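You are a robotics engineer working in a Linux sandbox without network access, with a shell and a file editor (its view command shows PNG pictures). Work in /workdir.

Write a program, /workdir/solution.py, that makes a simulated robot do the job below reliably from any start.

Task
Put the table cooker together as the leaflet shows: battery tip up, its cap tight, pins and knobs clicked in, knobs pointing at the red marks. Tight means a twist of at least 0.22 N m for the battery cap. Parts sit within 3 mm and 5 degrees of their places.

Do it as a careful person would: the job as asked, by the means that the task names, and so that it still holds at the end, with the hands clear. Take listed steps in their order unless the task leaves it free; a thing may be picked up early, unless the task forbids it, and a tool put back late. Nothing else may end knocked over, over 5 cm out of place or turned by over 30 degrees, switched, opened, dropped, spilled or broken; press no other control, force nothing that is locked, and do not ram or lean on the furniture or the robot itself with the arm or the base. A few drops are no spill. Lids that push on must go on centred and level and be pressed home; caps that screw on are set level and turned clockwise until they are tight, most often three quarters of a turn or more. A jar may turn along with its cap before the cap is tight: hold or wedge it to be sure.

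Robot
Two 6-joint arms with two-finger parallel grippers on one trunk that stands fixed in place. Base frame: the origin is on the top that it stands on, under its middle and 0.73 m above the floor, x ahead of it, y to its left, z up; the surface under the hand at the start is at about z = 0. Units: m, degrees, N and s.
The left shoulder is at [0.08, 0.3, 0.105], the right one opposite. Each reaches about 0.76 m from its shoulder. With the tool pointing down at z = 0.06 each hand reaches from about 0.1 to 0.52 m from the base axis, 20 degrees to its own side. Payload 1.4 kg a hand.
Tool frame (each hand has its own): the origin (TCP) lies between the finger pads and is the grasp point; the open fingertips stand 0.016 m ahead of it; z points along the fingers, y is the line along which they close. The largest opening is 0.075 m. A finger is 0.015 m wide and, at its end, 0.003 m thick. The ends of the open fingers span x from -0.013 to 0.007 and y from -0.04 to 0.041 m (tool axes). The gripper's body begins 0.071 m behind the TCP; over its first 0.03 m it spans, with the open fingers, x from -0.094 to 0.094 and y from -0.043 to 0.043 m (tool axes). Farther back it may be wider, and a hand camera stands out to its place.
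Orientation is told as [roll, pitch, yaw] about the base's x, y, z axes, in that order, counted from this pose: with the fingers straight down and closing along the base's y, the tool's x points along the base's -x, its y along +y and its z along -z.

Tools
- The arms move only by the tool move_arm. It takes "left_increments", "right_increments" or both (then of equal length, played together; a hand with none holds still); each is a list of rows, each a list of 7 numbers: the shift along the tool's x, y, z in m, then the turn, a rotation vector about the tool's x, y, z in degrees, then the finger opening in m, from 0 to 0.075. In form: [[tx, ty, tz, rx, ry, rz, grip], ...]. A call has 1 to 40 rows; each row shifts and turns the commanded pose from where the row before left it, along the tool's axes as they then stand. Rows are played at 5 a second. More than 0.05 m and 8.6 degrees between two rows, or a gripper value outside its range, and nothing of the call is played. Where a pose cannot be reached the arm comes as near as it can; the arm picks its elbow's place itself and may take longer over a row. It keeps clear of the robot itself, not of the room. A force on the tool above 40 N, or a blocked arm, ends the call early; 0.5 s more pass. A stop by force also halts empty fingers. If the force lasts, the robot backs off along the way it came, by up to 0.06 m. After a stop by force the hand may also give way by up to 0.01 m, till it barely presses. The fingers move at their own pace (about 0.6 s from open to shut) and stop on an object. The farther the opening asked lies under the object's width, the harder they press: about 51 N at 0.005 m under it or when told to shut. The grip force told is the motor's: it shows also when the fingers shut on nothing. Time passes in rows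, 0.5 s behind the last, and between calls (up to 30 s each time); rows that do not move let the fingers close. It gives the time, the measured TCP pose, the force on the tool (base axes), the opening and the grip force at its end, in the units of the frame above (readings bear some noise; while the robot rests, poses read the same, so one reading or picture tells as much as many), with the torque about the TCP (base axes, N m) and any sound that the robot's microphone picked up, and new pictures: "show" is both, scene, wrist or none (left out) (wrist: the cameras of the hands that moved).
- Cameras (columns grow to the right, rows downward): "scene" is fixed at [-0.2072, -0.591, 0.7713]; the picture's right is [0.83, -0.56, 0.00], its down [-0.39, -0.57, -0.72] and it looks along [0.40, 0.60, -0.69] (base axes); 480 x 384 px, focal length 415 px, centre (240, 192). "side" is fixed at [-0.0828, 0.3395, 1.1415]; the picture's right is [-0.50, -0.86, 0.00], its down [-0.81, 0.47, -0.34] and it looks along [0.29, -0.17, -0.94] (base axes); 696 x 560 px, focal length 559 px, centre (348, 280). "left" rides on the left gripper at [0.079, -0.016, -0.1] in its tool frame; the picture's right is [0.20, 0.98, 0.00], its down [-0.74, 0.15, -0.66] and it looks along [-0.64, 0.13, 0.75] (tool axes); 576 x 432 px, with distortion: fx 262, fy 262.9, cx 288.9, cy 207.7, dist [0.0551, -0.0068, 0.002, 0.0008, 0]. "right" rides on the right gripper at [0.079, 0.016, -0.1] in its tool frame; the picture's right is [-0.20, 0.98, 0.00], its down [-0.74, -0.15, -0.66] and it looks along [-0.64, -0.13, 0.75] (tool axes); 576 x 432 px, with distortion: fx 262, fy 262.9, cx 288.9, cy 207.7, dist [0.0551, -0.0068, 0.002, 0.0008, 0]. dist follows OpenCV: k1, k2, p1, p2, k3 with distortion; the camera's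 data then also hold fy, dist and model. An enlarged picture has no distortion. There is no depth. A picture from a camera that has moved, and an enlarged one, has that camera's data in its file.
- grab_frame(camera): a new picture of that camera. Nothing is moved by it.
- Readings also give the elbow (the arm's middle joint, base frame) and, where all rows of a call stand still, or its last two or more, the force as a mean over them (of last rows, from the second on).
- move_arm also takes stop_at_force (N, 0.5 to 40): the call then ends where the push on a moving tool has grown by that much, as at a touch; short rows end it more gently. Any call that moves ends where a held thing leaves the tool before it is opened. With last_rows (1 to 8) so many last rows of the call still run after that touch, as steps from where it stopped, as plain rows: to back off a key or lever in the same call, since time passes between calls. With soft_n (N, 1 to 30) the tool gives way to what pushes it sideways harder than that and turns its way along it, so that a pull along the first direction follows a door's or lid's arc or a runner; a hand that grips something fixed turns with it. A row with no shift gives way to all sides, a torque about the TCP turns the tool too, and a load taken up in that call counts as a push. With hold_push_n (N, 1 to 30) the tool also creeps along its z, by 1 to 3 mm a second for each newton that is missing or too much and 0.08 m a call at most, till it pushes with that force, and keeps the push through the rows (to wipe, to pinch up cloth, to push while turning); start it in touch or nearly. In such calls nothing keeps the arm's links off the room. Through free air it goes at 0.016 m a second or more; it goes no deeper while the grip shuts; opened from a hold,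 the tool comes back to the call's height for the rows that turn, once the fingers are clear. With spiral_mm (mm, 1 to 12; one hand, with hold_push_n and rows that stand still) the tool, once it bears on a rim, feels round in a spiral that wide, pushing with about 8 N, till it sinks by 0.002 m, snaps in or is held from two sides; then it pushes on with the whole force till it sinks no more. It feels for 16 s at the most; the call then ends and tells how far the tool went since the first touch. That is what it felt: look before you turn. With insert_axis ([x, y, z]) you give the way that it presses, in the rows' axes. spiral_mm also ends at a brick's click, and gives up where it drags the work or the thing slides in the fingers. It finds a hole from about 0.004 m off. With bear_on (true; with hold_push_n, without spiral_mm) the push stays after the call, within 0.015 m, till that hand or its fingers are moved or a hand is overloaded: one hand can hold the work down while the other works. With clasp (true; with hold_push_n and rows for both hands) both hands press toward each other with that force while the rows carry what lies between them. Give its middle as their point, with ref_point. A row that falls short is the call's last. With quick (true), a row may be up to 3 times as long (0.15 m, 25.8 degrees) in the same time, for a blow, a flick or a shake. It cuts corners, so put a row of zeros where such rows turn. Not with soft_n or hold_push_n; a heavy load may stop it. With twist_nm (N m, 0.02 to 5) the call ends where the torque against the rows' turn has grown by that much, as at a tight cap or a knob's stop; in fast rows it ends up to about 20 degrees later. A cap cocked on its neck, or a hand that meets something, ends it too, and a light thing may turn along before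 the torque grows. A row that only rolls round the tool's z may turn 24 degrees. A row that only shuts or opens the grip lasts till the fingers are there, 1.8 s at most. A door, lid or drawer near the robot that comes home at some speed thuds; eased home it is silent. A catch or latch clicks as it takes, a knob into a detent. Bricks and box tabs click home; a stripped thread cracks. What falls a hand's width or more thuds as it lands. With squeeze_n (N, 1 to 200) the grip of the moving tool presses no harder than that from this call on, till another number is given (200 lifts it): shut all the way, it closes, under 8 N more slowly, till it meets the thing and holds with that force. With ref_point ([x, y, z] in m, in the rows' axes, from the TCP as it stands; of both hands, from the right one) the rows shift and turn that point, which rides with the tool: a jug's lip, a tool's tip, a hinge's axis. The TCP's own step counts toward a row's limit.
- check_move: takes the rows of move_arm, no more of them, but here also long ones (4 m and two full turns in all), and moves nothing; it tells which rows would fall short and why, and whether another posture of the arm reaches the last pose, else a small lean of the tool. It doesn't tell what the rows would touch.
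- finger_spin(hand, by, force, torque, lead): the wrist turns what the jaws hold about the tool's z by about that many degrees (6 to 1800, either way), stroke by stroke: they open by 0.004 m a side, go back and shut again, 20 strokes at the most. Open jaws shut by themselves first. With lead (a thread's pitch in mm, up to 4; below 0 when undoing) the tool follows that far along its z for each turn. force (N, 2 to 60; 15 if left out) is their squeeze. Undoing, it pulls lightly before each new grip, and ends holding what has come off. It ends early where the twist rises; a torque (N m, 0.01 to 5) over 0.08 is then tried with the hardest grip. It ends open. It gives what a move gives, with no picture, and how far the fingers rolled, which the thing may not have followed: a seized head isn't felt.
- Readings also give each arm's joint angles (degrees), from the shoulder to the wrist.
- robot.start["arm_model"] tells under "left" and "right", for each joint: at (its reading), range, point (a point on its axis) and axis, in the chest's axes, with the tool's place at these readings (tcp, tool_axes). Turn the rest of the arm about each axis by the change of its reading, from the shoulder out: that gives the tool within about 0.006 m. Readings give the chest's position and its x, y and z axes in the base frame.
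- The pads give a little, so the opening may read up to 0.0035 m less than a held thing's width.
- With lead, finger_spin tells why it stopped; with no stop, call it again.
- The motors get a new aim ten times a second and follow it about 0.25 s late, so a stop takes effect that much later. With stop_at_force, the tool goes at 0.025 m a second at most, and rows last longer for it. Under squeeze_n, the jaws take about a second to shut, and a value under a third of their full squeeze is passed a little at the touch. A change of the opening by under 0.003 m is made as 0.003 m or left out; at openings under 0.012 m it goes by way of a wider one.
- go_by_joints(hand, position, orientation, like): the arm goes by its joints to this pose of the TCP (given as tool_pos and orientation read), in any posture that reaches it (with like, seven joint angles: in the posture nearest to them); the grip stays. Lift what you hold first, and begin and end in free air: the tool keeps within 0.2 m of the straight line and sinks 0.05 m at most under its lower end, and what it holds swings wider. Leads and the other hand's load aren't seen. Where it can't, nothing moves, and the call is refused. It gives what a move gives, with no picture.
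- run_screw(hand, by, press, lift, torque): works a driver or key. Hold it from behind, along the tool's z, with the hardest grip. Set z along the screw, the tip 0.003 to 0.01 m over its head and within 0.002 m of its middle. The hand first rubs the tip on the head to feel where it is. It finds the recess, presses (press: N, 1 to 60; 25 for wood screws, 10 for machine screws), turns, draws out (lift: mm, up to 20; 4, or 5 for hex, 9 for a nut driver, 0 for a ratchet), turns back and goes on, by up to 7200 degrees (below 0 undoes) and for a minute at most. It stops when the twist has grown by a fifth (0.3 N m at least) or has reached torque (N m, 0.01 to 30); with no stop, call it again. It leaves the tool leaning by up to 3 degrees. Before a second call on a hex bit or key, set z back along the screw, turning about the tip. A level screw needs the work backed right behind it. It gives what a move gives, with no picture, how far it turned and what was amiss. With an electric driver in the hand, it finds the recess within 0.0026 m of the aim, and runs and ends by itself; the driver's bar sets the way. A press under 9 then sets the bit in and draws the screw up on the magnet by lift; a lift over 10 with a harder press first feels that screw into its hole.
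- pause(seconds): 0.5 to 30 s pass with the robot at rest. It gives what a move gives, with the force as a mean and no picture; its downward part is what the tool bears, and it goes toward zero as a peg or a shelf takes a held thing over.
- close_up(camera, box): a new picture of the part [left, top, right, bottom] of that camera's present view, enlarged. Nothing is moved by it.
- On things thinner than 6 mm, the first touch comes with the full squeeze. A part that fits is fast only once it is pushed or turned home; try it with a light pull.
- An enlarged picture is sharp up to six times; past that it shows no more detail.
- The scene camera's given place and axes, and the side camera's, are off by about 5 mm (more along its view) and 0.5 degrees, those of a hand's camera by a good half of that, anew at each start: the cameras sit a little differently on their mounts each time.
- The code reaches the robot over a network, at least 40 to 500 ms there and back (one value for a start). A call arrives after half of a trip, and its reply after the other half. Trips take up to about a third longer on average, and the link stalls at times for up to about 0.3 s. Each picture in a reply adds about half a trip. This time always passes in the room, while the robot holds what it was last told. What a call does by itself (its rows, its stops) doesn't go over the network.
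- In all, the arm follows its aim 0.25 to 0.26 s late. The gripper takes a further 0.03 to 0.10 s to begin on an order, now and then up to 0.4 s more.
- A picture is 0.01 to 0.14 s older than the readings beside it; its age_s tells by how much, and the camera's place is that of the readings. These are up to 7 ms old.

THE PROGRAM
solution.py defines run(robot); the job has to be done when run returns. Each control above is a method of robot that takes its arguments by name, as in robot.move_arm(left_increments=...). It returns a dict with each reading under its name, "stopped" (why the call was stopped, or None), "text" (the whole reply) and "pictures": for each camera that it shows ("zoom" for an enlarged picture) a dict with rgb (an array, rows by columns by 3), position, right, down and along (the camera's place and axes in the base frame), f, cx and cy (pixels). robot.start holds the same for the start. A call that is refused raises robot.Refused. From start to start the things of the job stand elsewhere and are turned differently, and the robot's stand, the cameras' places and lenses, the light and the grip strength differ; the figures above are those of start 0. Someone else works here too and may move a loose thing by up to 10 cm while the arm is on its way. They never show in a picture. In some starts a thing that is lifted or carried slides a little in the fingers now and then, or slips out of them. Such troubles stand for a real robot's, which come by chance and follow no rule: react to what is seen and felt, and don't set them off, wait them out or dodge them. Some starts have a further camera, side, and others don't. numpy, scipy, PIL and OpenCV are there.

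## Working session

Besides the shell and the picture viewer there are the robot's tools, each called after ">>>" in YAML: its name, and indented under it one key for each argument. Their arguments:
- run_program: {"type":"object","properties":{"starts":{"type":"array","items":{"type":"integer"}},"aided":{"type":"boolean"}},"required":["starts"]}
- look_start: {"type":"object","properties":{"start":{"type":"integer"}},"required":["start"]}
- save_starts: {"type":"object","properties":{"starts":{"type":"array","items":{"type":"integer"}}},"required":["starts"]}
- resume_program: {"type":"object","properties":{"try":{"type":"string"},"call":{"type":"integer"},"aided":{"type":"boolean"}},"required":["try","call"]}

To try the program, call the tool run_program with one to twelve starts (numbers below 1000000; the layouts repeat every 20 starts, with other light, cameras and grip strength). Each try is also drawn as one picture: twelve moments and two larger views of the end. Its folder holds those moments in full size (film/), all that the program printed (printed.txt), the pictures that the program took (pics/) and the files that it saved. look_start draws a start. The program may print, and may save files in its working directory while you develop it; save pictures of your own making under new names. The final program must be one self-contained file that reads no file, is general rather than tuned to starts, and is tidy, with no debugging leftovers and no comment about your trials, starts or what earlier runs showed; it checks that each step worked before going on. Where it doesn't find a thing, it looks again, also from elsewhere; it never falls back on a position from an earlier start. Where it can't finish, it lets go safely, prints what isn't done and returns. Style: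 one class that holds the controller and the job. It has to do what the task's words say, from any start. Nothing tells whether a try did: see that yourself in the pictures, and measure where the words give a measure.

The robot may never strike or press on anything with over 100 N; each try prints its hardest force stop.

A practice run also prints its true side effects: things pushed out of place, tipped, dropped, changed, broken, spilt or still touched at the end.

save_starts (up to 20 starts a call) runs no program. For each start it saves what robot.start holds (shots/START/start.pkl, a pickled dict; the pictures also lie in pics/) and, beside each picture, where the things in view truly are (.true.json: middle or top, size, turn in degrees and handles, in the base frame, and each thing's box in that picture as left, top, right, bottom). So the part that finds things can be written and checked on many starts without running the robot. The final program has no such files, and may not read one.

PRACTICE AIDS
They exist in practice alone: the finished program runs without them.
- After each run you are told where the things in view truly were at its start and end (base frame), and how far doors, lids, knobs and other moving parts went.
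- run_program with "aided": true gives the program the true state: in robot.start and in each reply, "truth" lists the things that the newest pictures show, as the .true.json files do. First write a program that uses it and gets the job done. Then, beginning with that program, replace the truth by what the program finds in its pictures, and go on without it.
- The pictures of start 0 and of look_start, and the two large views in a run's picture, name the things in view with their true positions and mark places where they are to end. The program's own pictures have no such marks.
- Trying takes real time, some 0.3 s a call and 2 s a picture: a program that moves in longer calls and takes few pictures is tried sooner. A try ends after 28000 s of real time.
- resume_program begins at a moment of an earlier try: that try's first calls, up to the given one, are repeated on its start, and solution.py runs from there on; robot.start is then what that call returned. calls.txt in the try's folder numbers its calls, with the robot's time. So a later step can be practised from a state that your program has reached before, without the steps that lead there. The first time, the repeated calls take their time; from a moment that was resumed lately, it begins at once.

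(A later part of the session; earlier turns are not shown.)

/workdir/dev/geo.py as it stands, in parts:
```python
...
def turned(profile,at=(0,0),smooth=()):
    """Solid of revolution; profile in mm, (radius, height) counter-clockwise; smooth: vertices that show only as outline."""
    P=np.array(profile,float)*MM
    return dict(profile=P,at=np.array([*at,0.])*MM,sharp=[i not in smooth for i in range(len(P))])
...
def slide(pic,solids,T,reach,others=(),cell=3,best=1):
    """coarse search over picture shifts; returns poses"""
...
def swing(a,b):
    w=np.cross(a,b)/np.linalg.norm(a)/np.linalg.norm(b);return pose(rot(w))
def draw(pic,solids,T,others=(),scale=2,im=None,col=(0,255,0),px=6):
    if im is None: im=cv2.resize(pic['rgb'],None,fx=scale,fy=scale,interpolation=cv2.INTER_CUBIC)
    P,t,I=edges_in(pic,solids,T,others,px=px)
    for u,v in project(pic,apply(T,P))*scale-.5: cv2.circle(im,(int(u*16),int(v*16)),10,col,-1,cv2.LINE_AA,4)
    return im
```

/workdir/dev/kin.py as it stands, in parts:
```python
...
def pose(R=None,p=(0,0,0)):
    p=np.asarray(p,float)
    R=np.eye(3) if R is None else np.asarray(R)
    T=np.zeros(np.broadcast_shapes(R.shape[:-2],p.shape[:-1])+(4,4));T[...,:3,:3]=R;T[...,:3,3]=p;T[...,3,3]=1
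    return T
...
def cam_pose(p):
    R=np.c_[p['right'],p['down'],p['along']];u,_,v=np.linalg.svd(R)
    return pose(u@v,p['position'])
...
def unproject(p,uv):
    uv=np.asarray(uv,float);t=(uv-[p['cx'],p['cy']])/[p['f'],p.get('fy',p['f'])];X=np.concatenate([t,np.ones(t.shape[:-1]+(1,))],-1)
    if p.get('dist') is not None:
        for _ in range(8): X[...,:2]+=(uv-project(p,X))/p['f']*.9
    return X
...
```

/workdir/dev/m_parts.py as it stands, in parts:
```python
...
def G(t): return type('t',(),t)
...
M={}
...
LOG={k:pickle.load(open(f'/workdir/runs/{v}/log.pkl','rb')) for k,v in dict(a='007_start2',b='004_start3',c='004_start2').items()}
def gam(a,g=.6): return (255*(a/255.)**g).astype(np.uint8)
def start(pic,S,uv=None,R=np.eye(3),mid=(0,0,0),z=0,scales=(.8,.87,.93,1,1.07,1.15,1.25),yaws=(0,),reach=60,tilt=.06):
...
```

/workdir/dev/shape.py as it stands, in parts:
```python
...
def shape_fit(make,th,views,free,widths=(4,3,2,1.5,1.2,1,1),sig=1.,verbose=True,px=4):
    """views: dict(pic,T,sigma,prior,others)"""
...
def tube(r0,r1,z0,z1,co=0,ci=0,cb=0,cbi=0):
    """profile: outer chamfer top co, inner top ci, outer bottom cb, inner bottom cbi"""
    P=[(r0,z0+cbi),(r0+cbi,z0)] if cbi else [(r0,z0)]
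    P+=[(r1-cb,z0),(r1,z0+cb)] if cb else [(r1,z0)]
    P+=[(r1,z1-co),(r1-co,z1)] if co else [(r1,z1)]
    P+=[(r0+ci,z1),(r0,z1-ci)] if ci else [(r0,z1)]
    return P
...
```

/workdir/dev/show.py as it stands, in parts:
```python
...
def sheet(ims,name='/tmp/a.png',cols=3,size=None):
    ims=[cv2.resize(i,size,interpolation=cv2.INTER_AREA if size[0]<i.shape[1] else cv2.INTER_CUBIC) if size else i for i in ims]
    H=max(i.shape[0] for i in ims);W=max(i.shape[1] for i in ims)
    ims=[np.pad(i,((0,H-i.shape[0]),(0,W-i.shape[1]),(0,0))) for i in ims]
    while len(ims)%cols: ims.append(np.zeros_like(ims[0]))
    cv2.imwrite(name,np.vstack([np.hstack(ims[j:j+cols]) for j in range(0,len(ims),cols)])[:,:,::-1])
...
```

View /tmp/a.png

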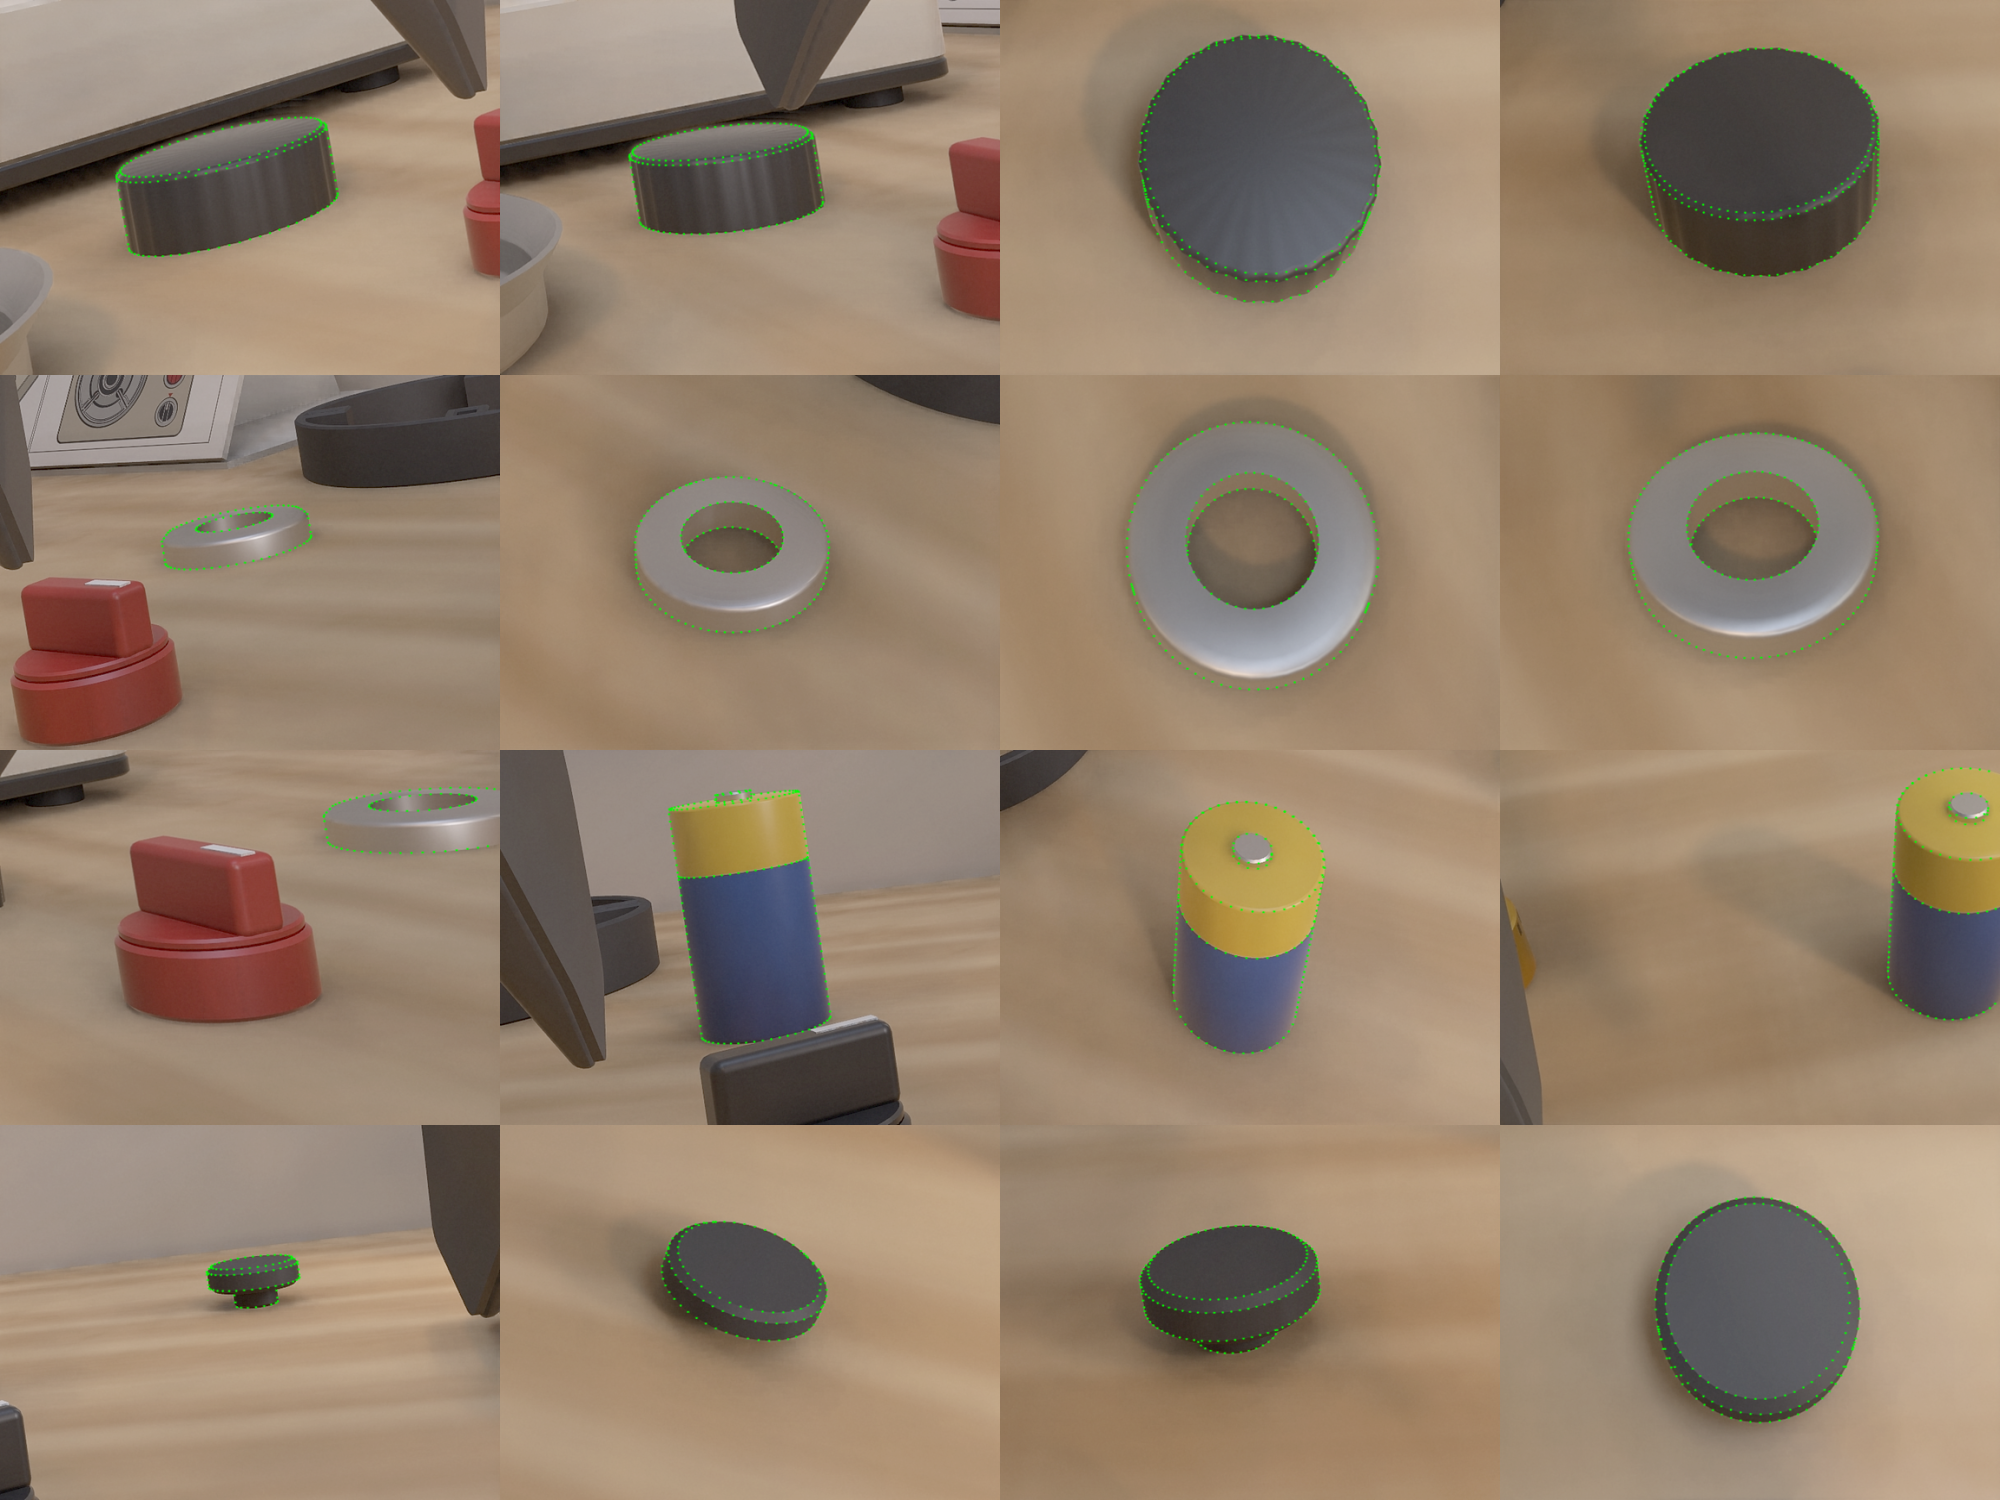

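```bash
cd /workdir/dev; python f1.py rcover ring head crown pan
```

```text
rcover [np.float64(0.48), np.float64(0.53), np.float64(0.36)]
r=29.50, ri=15.83, z=7.09, h=12.75, c=1.75, ci=0.74, p=18.08, pi=17.83
sd {'ri': 0.03, 'z': 0.12, 'h': 0.12, 'c': 0.02, 'ci': 0.03, 'p': 0.19, 'pi': 0.12}
[np.float64(0.37), np.float64(0.48), np.float64(0.35)]
ring [np.float64(0.5), np.float64(0.69), np.float64(0.63)]
r=28.50, ri=20.79, h=11.51, c=0.80
sd {'ri': 0.03, 'h': 0.06, 'c': 0.03}
[np.float64(0.41), np.float64(0.64), np.float64(0.73)]
head [np.float64(0.63), np.float64(0.55), np.float64(0.71), np.float64(0.65)]
r=28.00, b=8.52, z=15.56, c=1.01, s=20.02, h=19.58, c2=0.72, si=17.57, z2=15.41
sd {'b': 0.03, 'z': 0.02, 'c': 0.01, 's': 0.01, 'h': 0.02, 'c2': 0.01, 'si': 0.02, 'z2': 0.03}
[np.float64(0.76), np.float64(0.74), np.float64(0.79), np.float64(0.74)]
crown [np.float64(0.72)]
r=13.00, ri=8.25, h=21.37, c=0.82
sd {'ri': 0.04, 'h': 0.15, 'c': 0.03}
[np.float64(0.85)]
pan [np.float64(0.8), np.float64(0.71), np.float64(0.72), np.float64(0.69)]
ri=47.16, r0=73.14, z=9.30, z2=10.00, r=79.50, h=18.22, w=0.74, w2=1.28, f=1.31
sd {'ri': 0.03, 'r0': 0.08, 'z': 0.08, 'z2': 0.07, 'h': 0.06, 'w': 0.08, 'w2': 0.03, 'f': 0.06}
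[np.float64(0.78), np.float64(0.74), np.float64(0.76), np.float64(0.68)]
```

View /tmp/a.png

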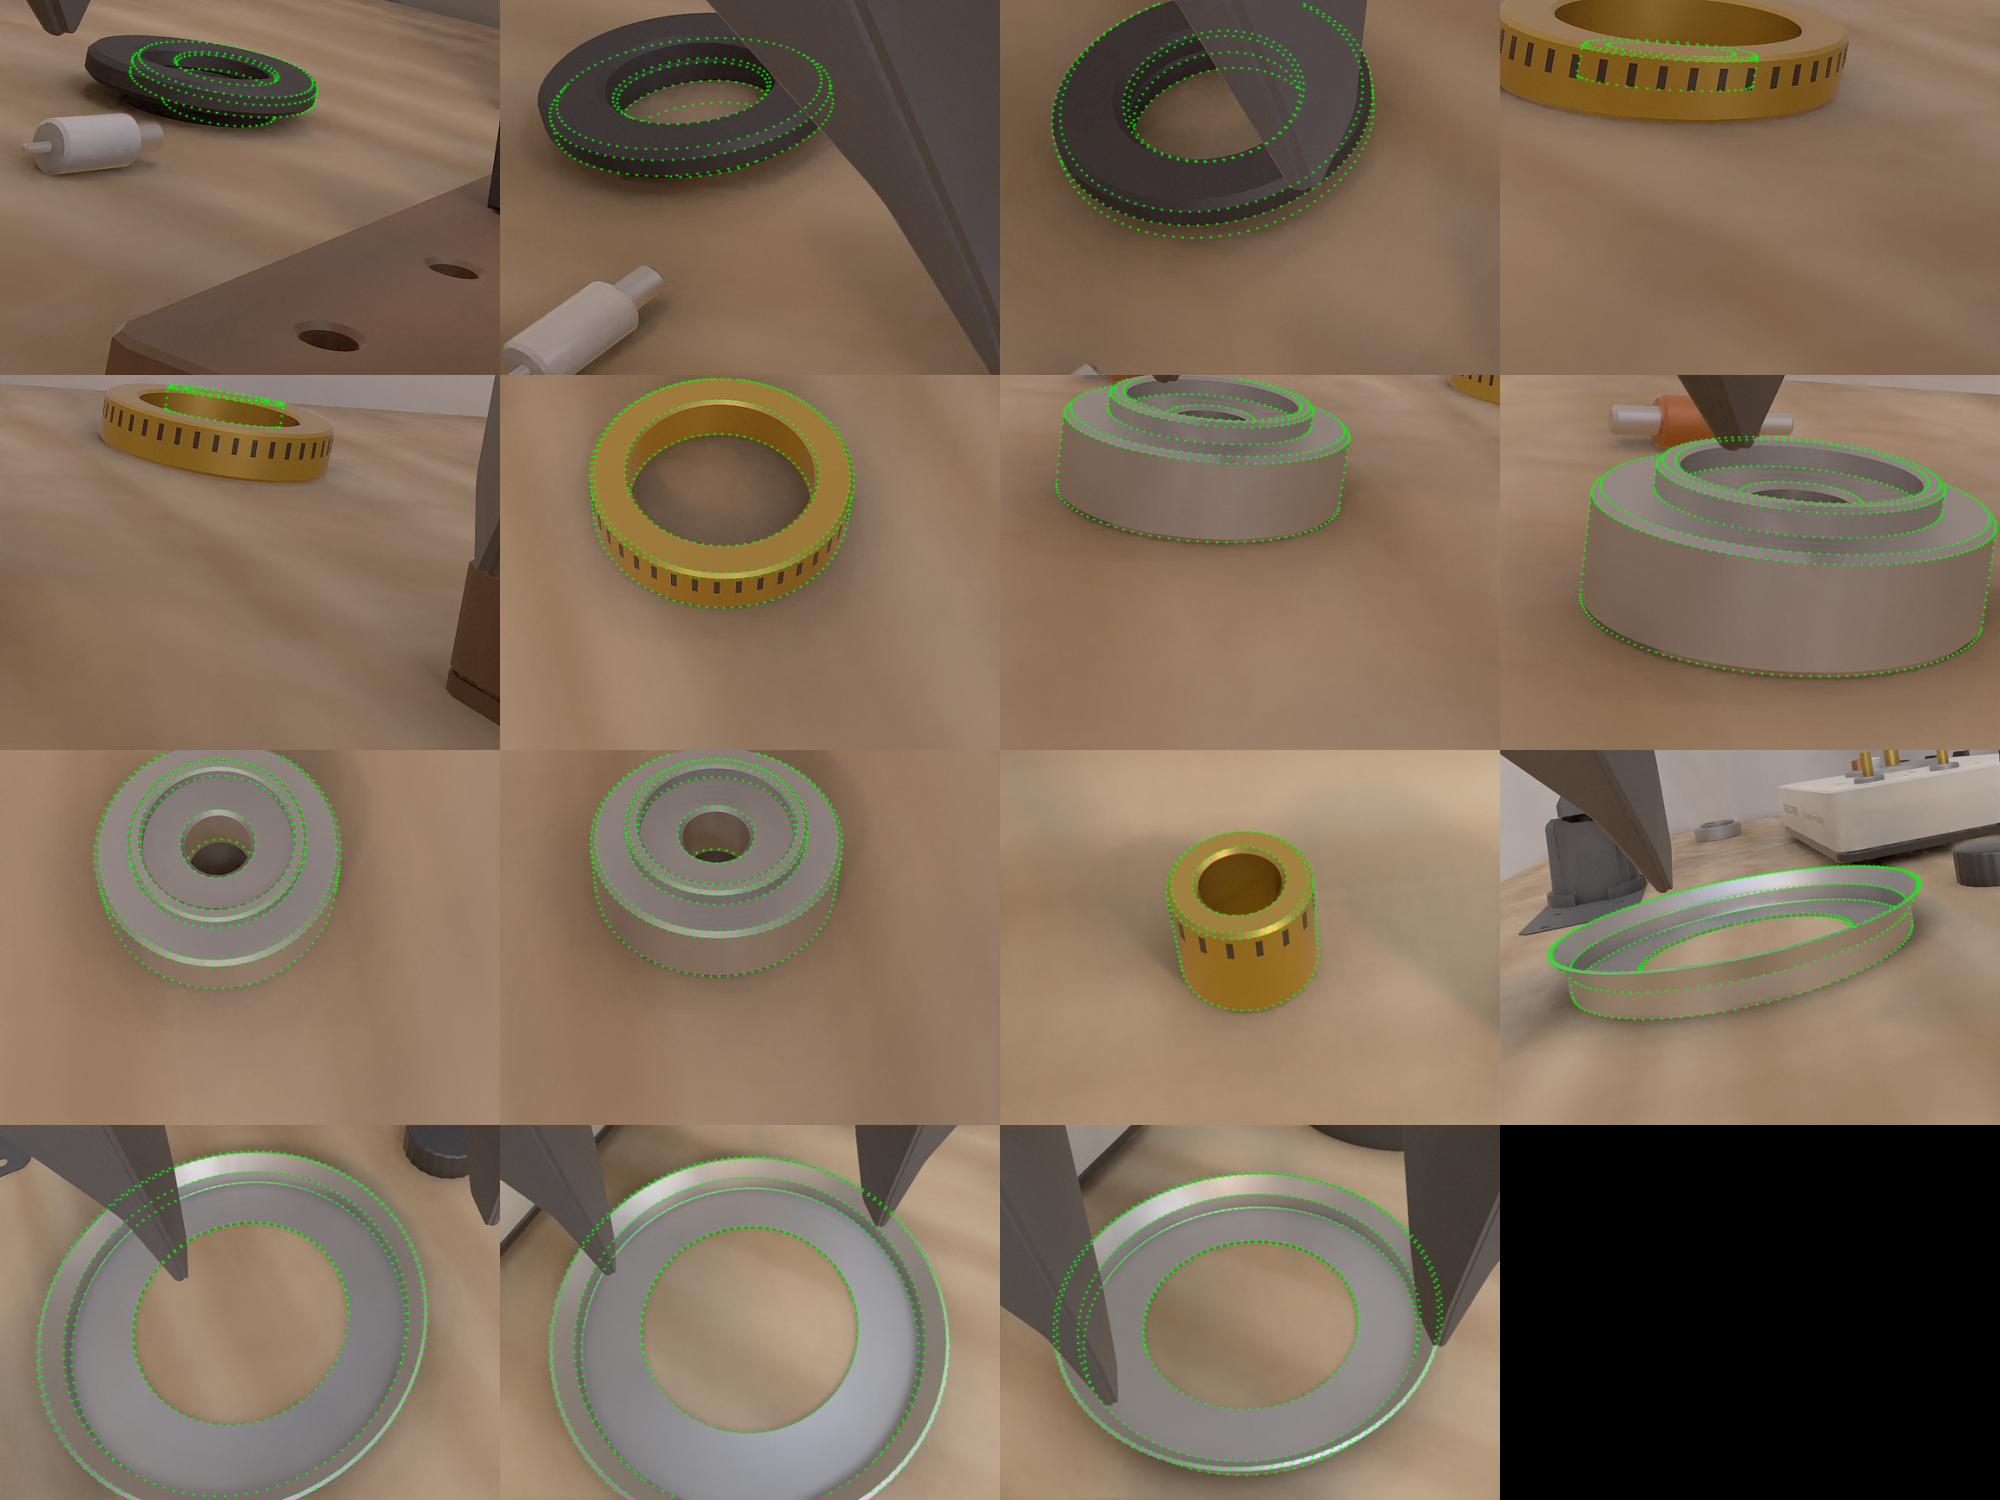

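```bash
cd /workdir/dev; cat >> m_parts.py <<'EOF'
def ring(t):
    g=G(t);return [turned(tube(g.ri,g.r,0,g.h,g.c,g.ci,g.cb,g.cb))]
M['ring']=ring,dict(r=28.5,ri=20.4,h=12,c=.8,ci=.8,cb=.8)
def head(t):
    g=G(t);return [turned([(g.b,0),(g.r-g.cb,0),(g.r,g.cb),(g.r,g.z-g.c),(g.r-g.c,g.z),(g.s,g.z),(g.s,g.h-g.c2),(g.s-g.c2,g.h),(g.si+g.c3,g.h),(g.si,g.h-g.c3),(g.si,g.z2),(g.b+g.ci,g.z2),(g.b,g.z2-g.ci)])]
M['head']=head,dict(r=28,b=7.4,z=16,c=1,s=20,h=20,c2=.6,c3=.6,si=17,z2=16,ci=1,cb=1)
def crown(t):
    g=G(t);return [turned(tube(g.ri,g.r,0,g.h,g.c,g.ci,g.cb))]
M['crown']=crown,dict(r=13,ri=7.3,h=22,c=.9,ci=.9,cb=.9)
def near(pic,S,uv,dist,R=np.eye(3),mid=(0,0,0),yaws=(0,),tilt=.06):
    C=cam_pose(pic);H,W=pic['rgb'].shape[:2];d=C[:3,:3]@unproject(pic,np.array(uv)*[W,H]);d/=np.linalg.norm(d);mid=np.array(mid)*MM;best=None
    for y in yaws:
      for s in (.9,.95,1,1.05,1.1):
        Ry=rz(np.radians(y))@R;T=inv(C)@pose(Ry,C[:3,3]+d*dist*s-Ry@mid)
        for sc,a,b in slide(pic,S,T,24,cell=4):
            f=fit(pic,S,swing(a,b)@T,[.01]*3+[tilt]*3,widths=(10,8,5,4,3,2,1.5))
            if f and(best is None or f['score']>best['score']): best=f
    return dict(pic=pic,T=best['T'],sigma=[.01]*3+[.05]*3,score=best['score'])
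def dist(pic,size,frac):
    return pic['f']*size*MM/(frac*pic['rgb'].shape[1])*1.03
EOF
cat > f2.py <<'EOF'
from m_parts import *;from show import *
ims=[]
def go(n,V,free,th=None):
    make,t=M[n];th={**t,**(th or {})};print(n,[round(float(v['score']),2) for v in V])
    th=shape_fit(make,th,V,free,widths=(5,4,3,3,2,2,1.5,1.2,1,1),verbose=False);print([round(float(v['fit']['score']),2) for v in V])
    ims.extend(draw({**v['pic'],'rgb':gam(v['pic']['rgb'])},make(th),v['T'],scale=1,px=9)[::-1,::-1] for v in V)
S=lambda n:M[n][0](M[n][1]);P=lambda k,i:LOG[k][i]['pic']
if __name__=='__main__':
  go('rcover',[near(P('a',i),S('rcover'),(u,v),dist(P('a',i),59,w),mid=(0,0,9)) for i,u,v,w in((32,.6,.8,.46),(41,.62,.75,.6),(44,.58,.73,.64))],['ri','z','h','c','ci','p','pi'])
  go('ring',[near(P('a',i),S('ring'),(u,v),dist(P('a',i),57,w),mid=(0,0,6)) for i,u,v,w in((37,.57,.85,.46),)]+[start(P('c',2),S('ring'),(.56,.68),mid=(0,0,6))],['ri','h','c','ci','cb'])
  go('head',[start(P(k,i),S('head'),(u,v),mid=(0,0,10),reach=30) for k,i,u,v in[('a',36,.6,.79),('a',38,.42,.52),('c',0,.57,.69),('c',1,.57,.7)]],['b','z','c','s','h','c2','si','z2','c3','ci','cb'])
  go('crown',[start(P('b',0),S('crown'),(.52,.54),mid=(0,0,11))],['ri','c','ci','cb'])
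  Y=range(0,360,20)
  go('knob',[start(P(k,i),S('knob'),(u,v),mid=(0,0,13),reach=20,yaws=Y,scales=(.9,1,1.1)) for k,i,u,v in[('a',14,.57,.52),('a',25,.55,.33),('b',10,.43,.55),('b',11,.42,.53),('b',9,.44,.55),('a',7,.48,.5)]],['h','c','r2','h2','c2','l','w','h3','c3','s0','s1','sw'])
  sheet(ims,'/tmp/a.png',4,(500,375))
EOF
time python f2.py
```

```text
rcover [0.77, 0.41, 0.36]
r=29.50, ri=15.51, z=6.51, h=12.12, c=1.81, ci=1.03, p=19.37, pi=17.12
sd {'ri': 0.03, 'z': 0.07, 'h': 0.07, 'c': 0.02, 'ci': 0.03, 'p': 0.13, 'pi': 0.08}
[0.66, 0.33, 0.35]
ring [0.88, 0.82]
r=28.50, ri=20.11, h=11.78, c=0.79, ci=0.79, cb=0.76
sd {'ri': 0.03, 'h': 0.07, 'c': 0.02, 'ci': 0.03, 'cb': 0.08}
[0.89, 0.86]
head [0.81, 0.8, 0.89, 0.86]
r=28.00, b=7.46, z=16.60, c=1.02, s=20.01, h=20.61, c2=0.72, c3=0.73, si=16.93, z2=16.59, ci=1.03, cb=1.54
sd {'b': 0.02, 'z': 0.04, 'c': 0.01, 's': 0.01, 'h': 0.04, 'c2': 0.01, 'si': 0.01, 'z2': 0.04, 'c3': 0.02, 'ci': 0.02, 'cb': 0.05}
[0.78, 0.77, 0.88, 0.85]
crown [0.87]
r=13.00, ri=7.45, h=22.00, c=0.81, ci=0.83, cb=0.67
sd {'ri': 0.04, 'c': 0.03, 'ci': 0.04, 'cb': 0.14}
[0.86]
knob [0.68, 0.59, 0.61, 0.66, 0.62, 0.66]
r=15.00, h=10.96, c=0.85, r2=14.24, h2=12.84, c2=0.52, l=13.93, w=4.22, h3=25.00, c3=1.36, s0=2.68, s1=12.80, sw=1.33
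sd {'h': 0.03, 'c': 0.01, 'r2': 0.01, 'h2': 0.03, 'c2': 0.01, 'l': 0.02, 'w': 0.01, 'h3': 0.04, 'c3': 0.01, 's0': 0.07, 's1': 0.08, 'sw': 0.02}
[0.76, 0.69, 0.72, 0.69, 0.75, 0.73]
real	0m16.543s
user	0m16.305s
sys	0m0.243s
```

View /tmp/a.png

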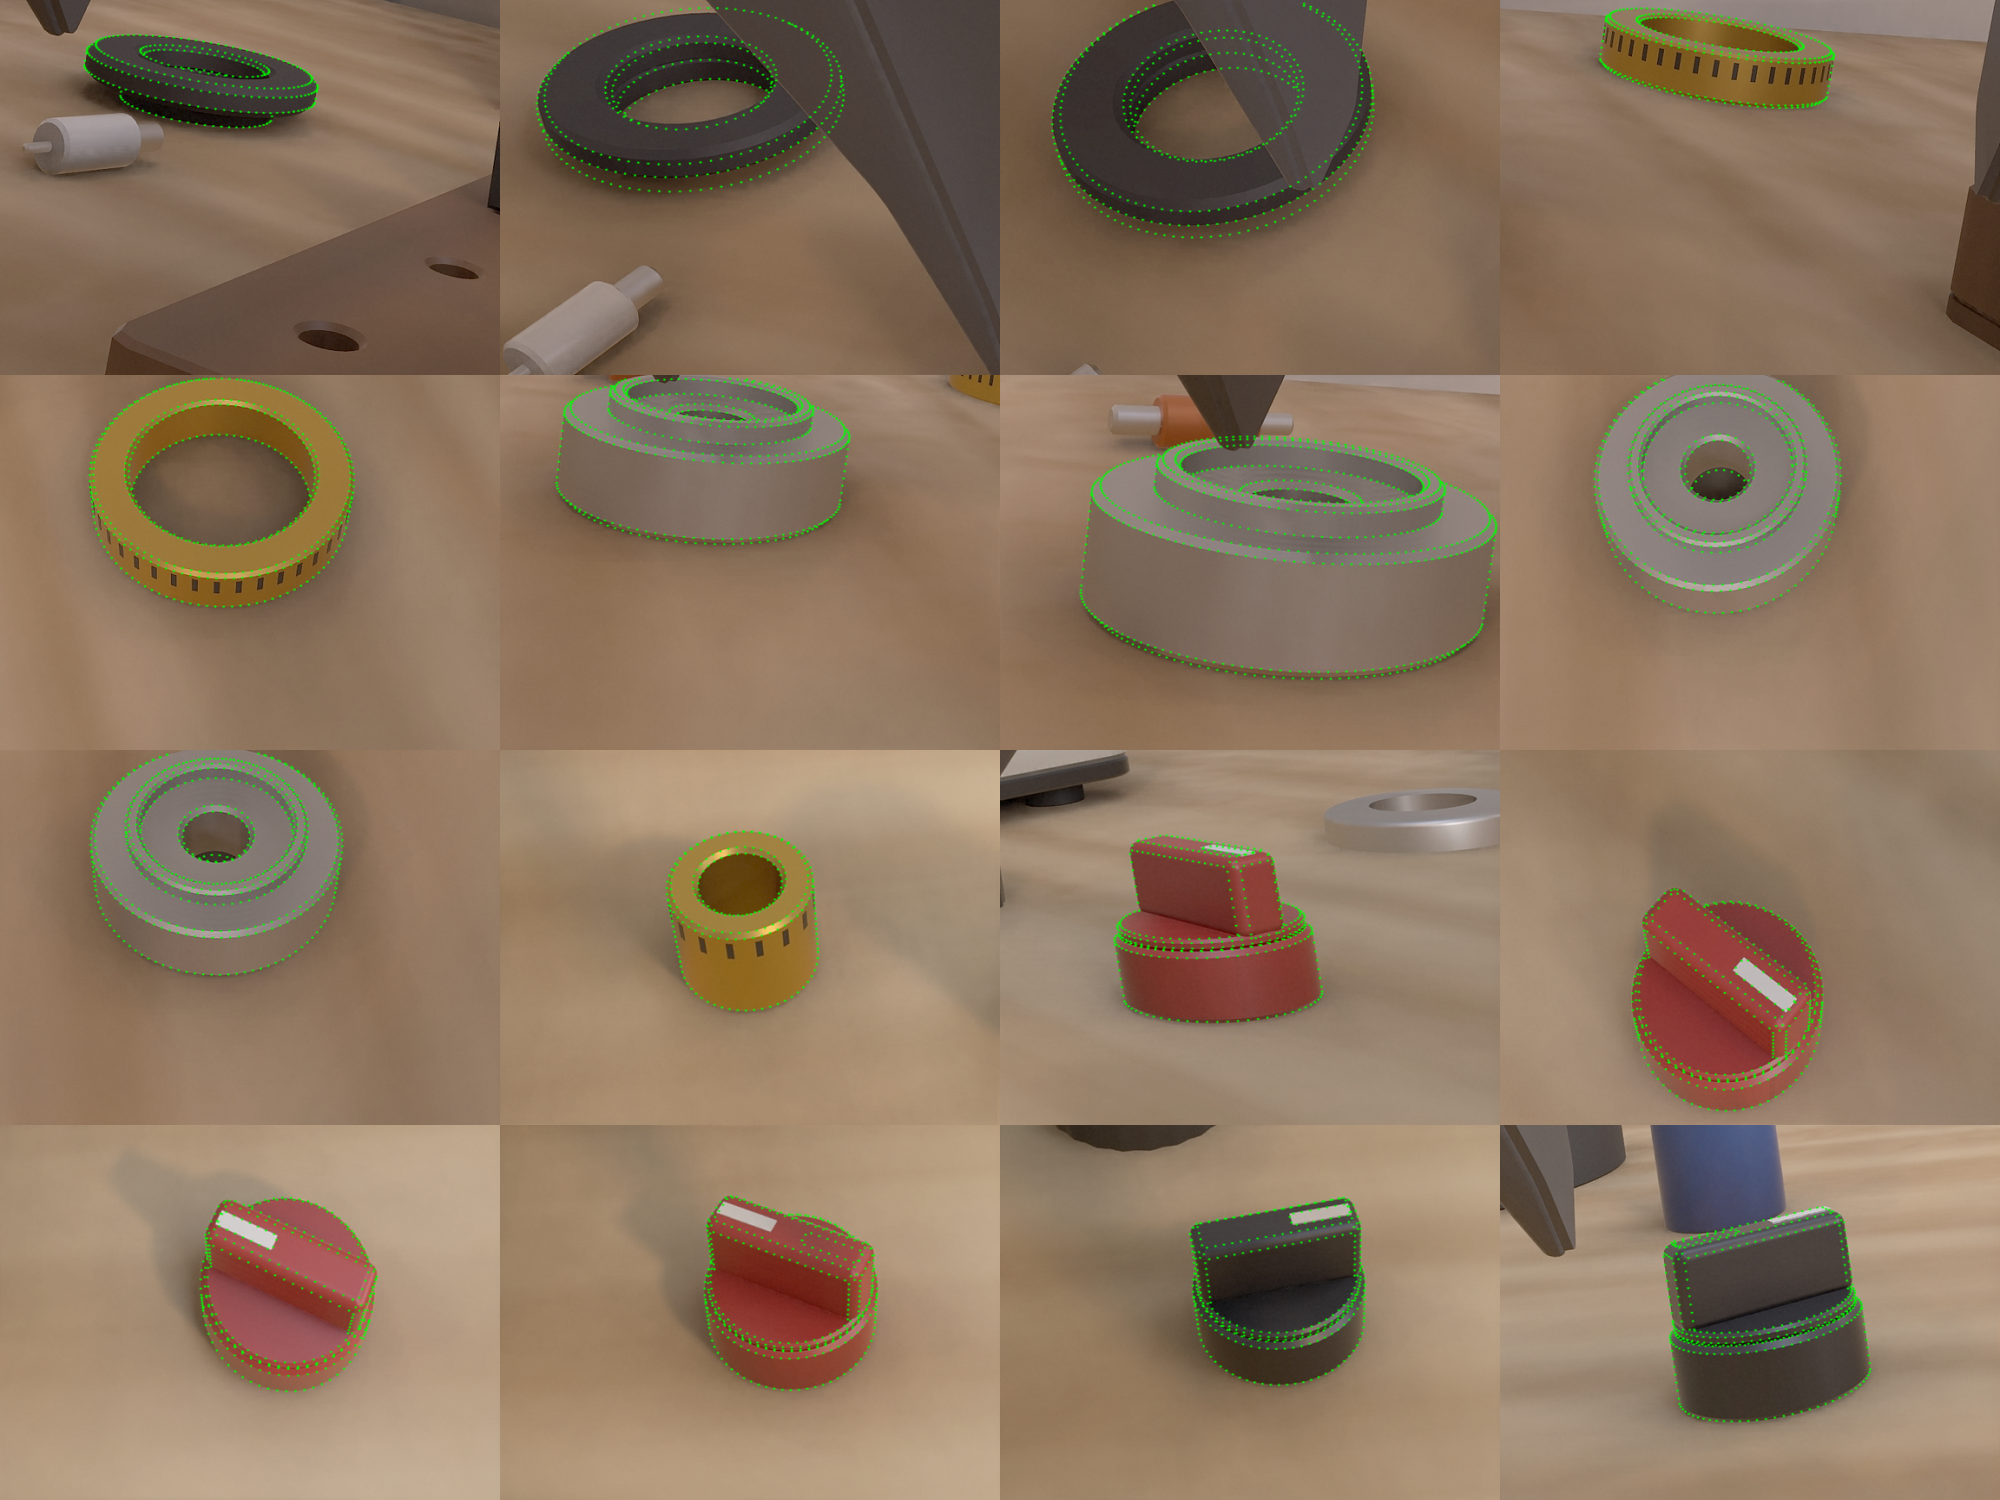

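```bash
cd /workdir/dev; cat > f3.py <<'EOF'
from f2 import *
go('guard',[start(P(k,i),S('guard'),(u,v),mid=(0,0,11),reach=40,yaws=range(0,90,10),scales=sc) for k,i,u,v,sc in[('a',16,.49,.48,(.9,.95,1,1.05,1.1)),('b',3,.46,.45,(.9,.95,1,1.05,1.1))]]+[near(P('a',5),S('guard'),(.53,.56),dist(P('a',5),141,.76),mid=(0,0,11),yaws=range(0,90,15))],['ri','h','x0','w','hs','a0','a1','aw'])
R=ry(np.pi/2);Y=range(0,360,15)
go('pin',[start(P(k,i),S('pin'),(u,v),R=R,z=5.5,mid=(0,0,18),reach=30,yaws=Y,scales=(.85,.92,1,1.08)) for k,i,u,v in[('a',42,.63,.71),('a',45,.56,.7),('c',3,.58,.73)]],['s','cs','z0','r','c','z1','t'])
M['pin'][1].update(t=2.1,z1=28,h=35)
go('pin',[start(P(k,i),S('pin'),(u,v),R=R,z=5.5,mid=(0,0,18),reach=30,yaws=Y,scales=(.85,.92,1,1.08)) for k,i,u,v in[('c',4,.62,.68),('c',5,.64,.75)]],['s','cs','z0','h','c','z1','t'])
ims+=[cv2.resize(gam(P('a',i)['rgb'])[::-1,::-1],None,fx=1,fy=1) for i in(31,40,48)]
sheet(ims,'/tmp/a.png',3,(660,495))
EOF
time python f3.py
```

```text
guard [0.59, 0.65, 0.73]
r=70.50, ri=66.33, h=20.59, x0=50.01, w=7.52, hs=20.67, a0=53.61, a1=64.18, aw=3.31
sd {'ri': 0.03, 'h': 0.04, 'x0': 0.04, 'w': 0.03, 'hs': 0.05, 'a0': 0.09, 'a1': 0.15, 'aw': 0.05}
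[0.72, 0.79, 0.63]
pin [0.72, 0.65, 0.69]
s=3.04, cs=0.77, z0=9.01, r=5.59, c=0.83, z1=29.36, t=0.00, h=35.00
sd {'s': 0.03, 'cs': 0.11, 'z0': 0.08, 'r': 0.02, 'c': 0.03, 'z1': 0.04, 't': 0.03}
[0.8, 0.81, 0.82]
pin [0.66, 0.63]
s=3.09, cs=0.83, z0=9.26, r=5.50, c=0.84, z1=29.87, t=2.48, h=37.49
sd {'s': 0.03, 'cs': 0.07, 'z0': 0.07, 'h': 0.15, 'c': 0.04, 'z1': 0.13, 't': 0.04}
[0.77, 0.78]
real	0m13.189s
user	0m12.999s
sys	0m0.253s
```

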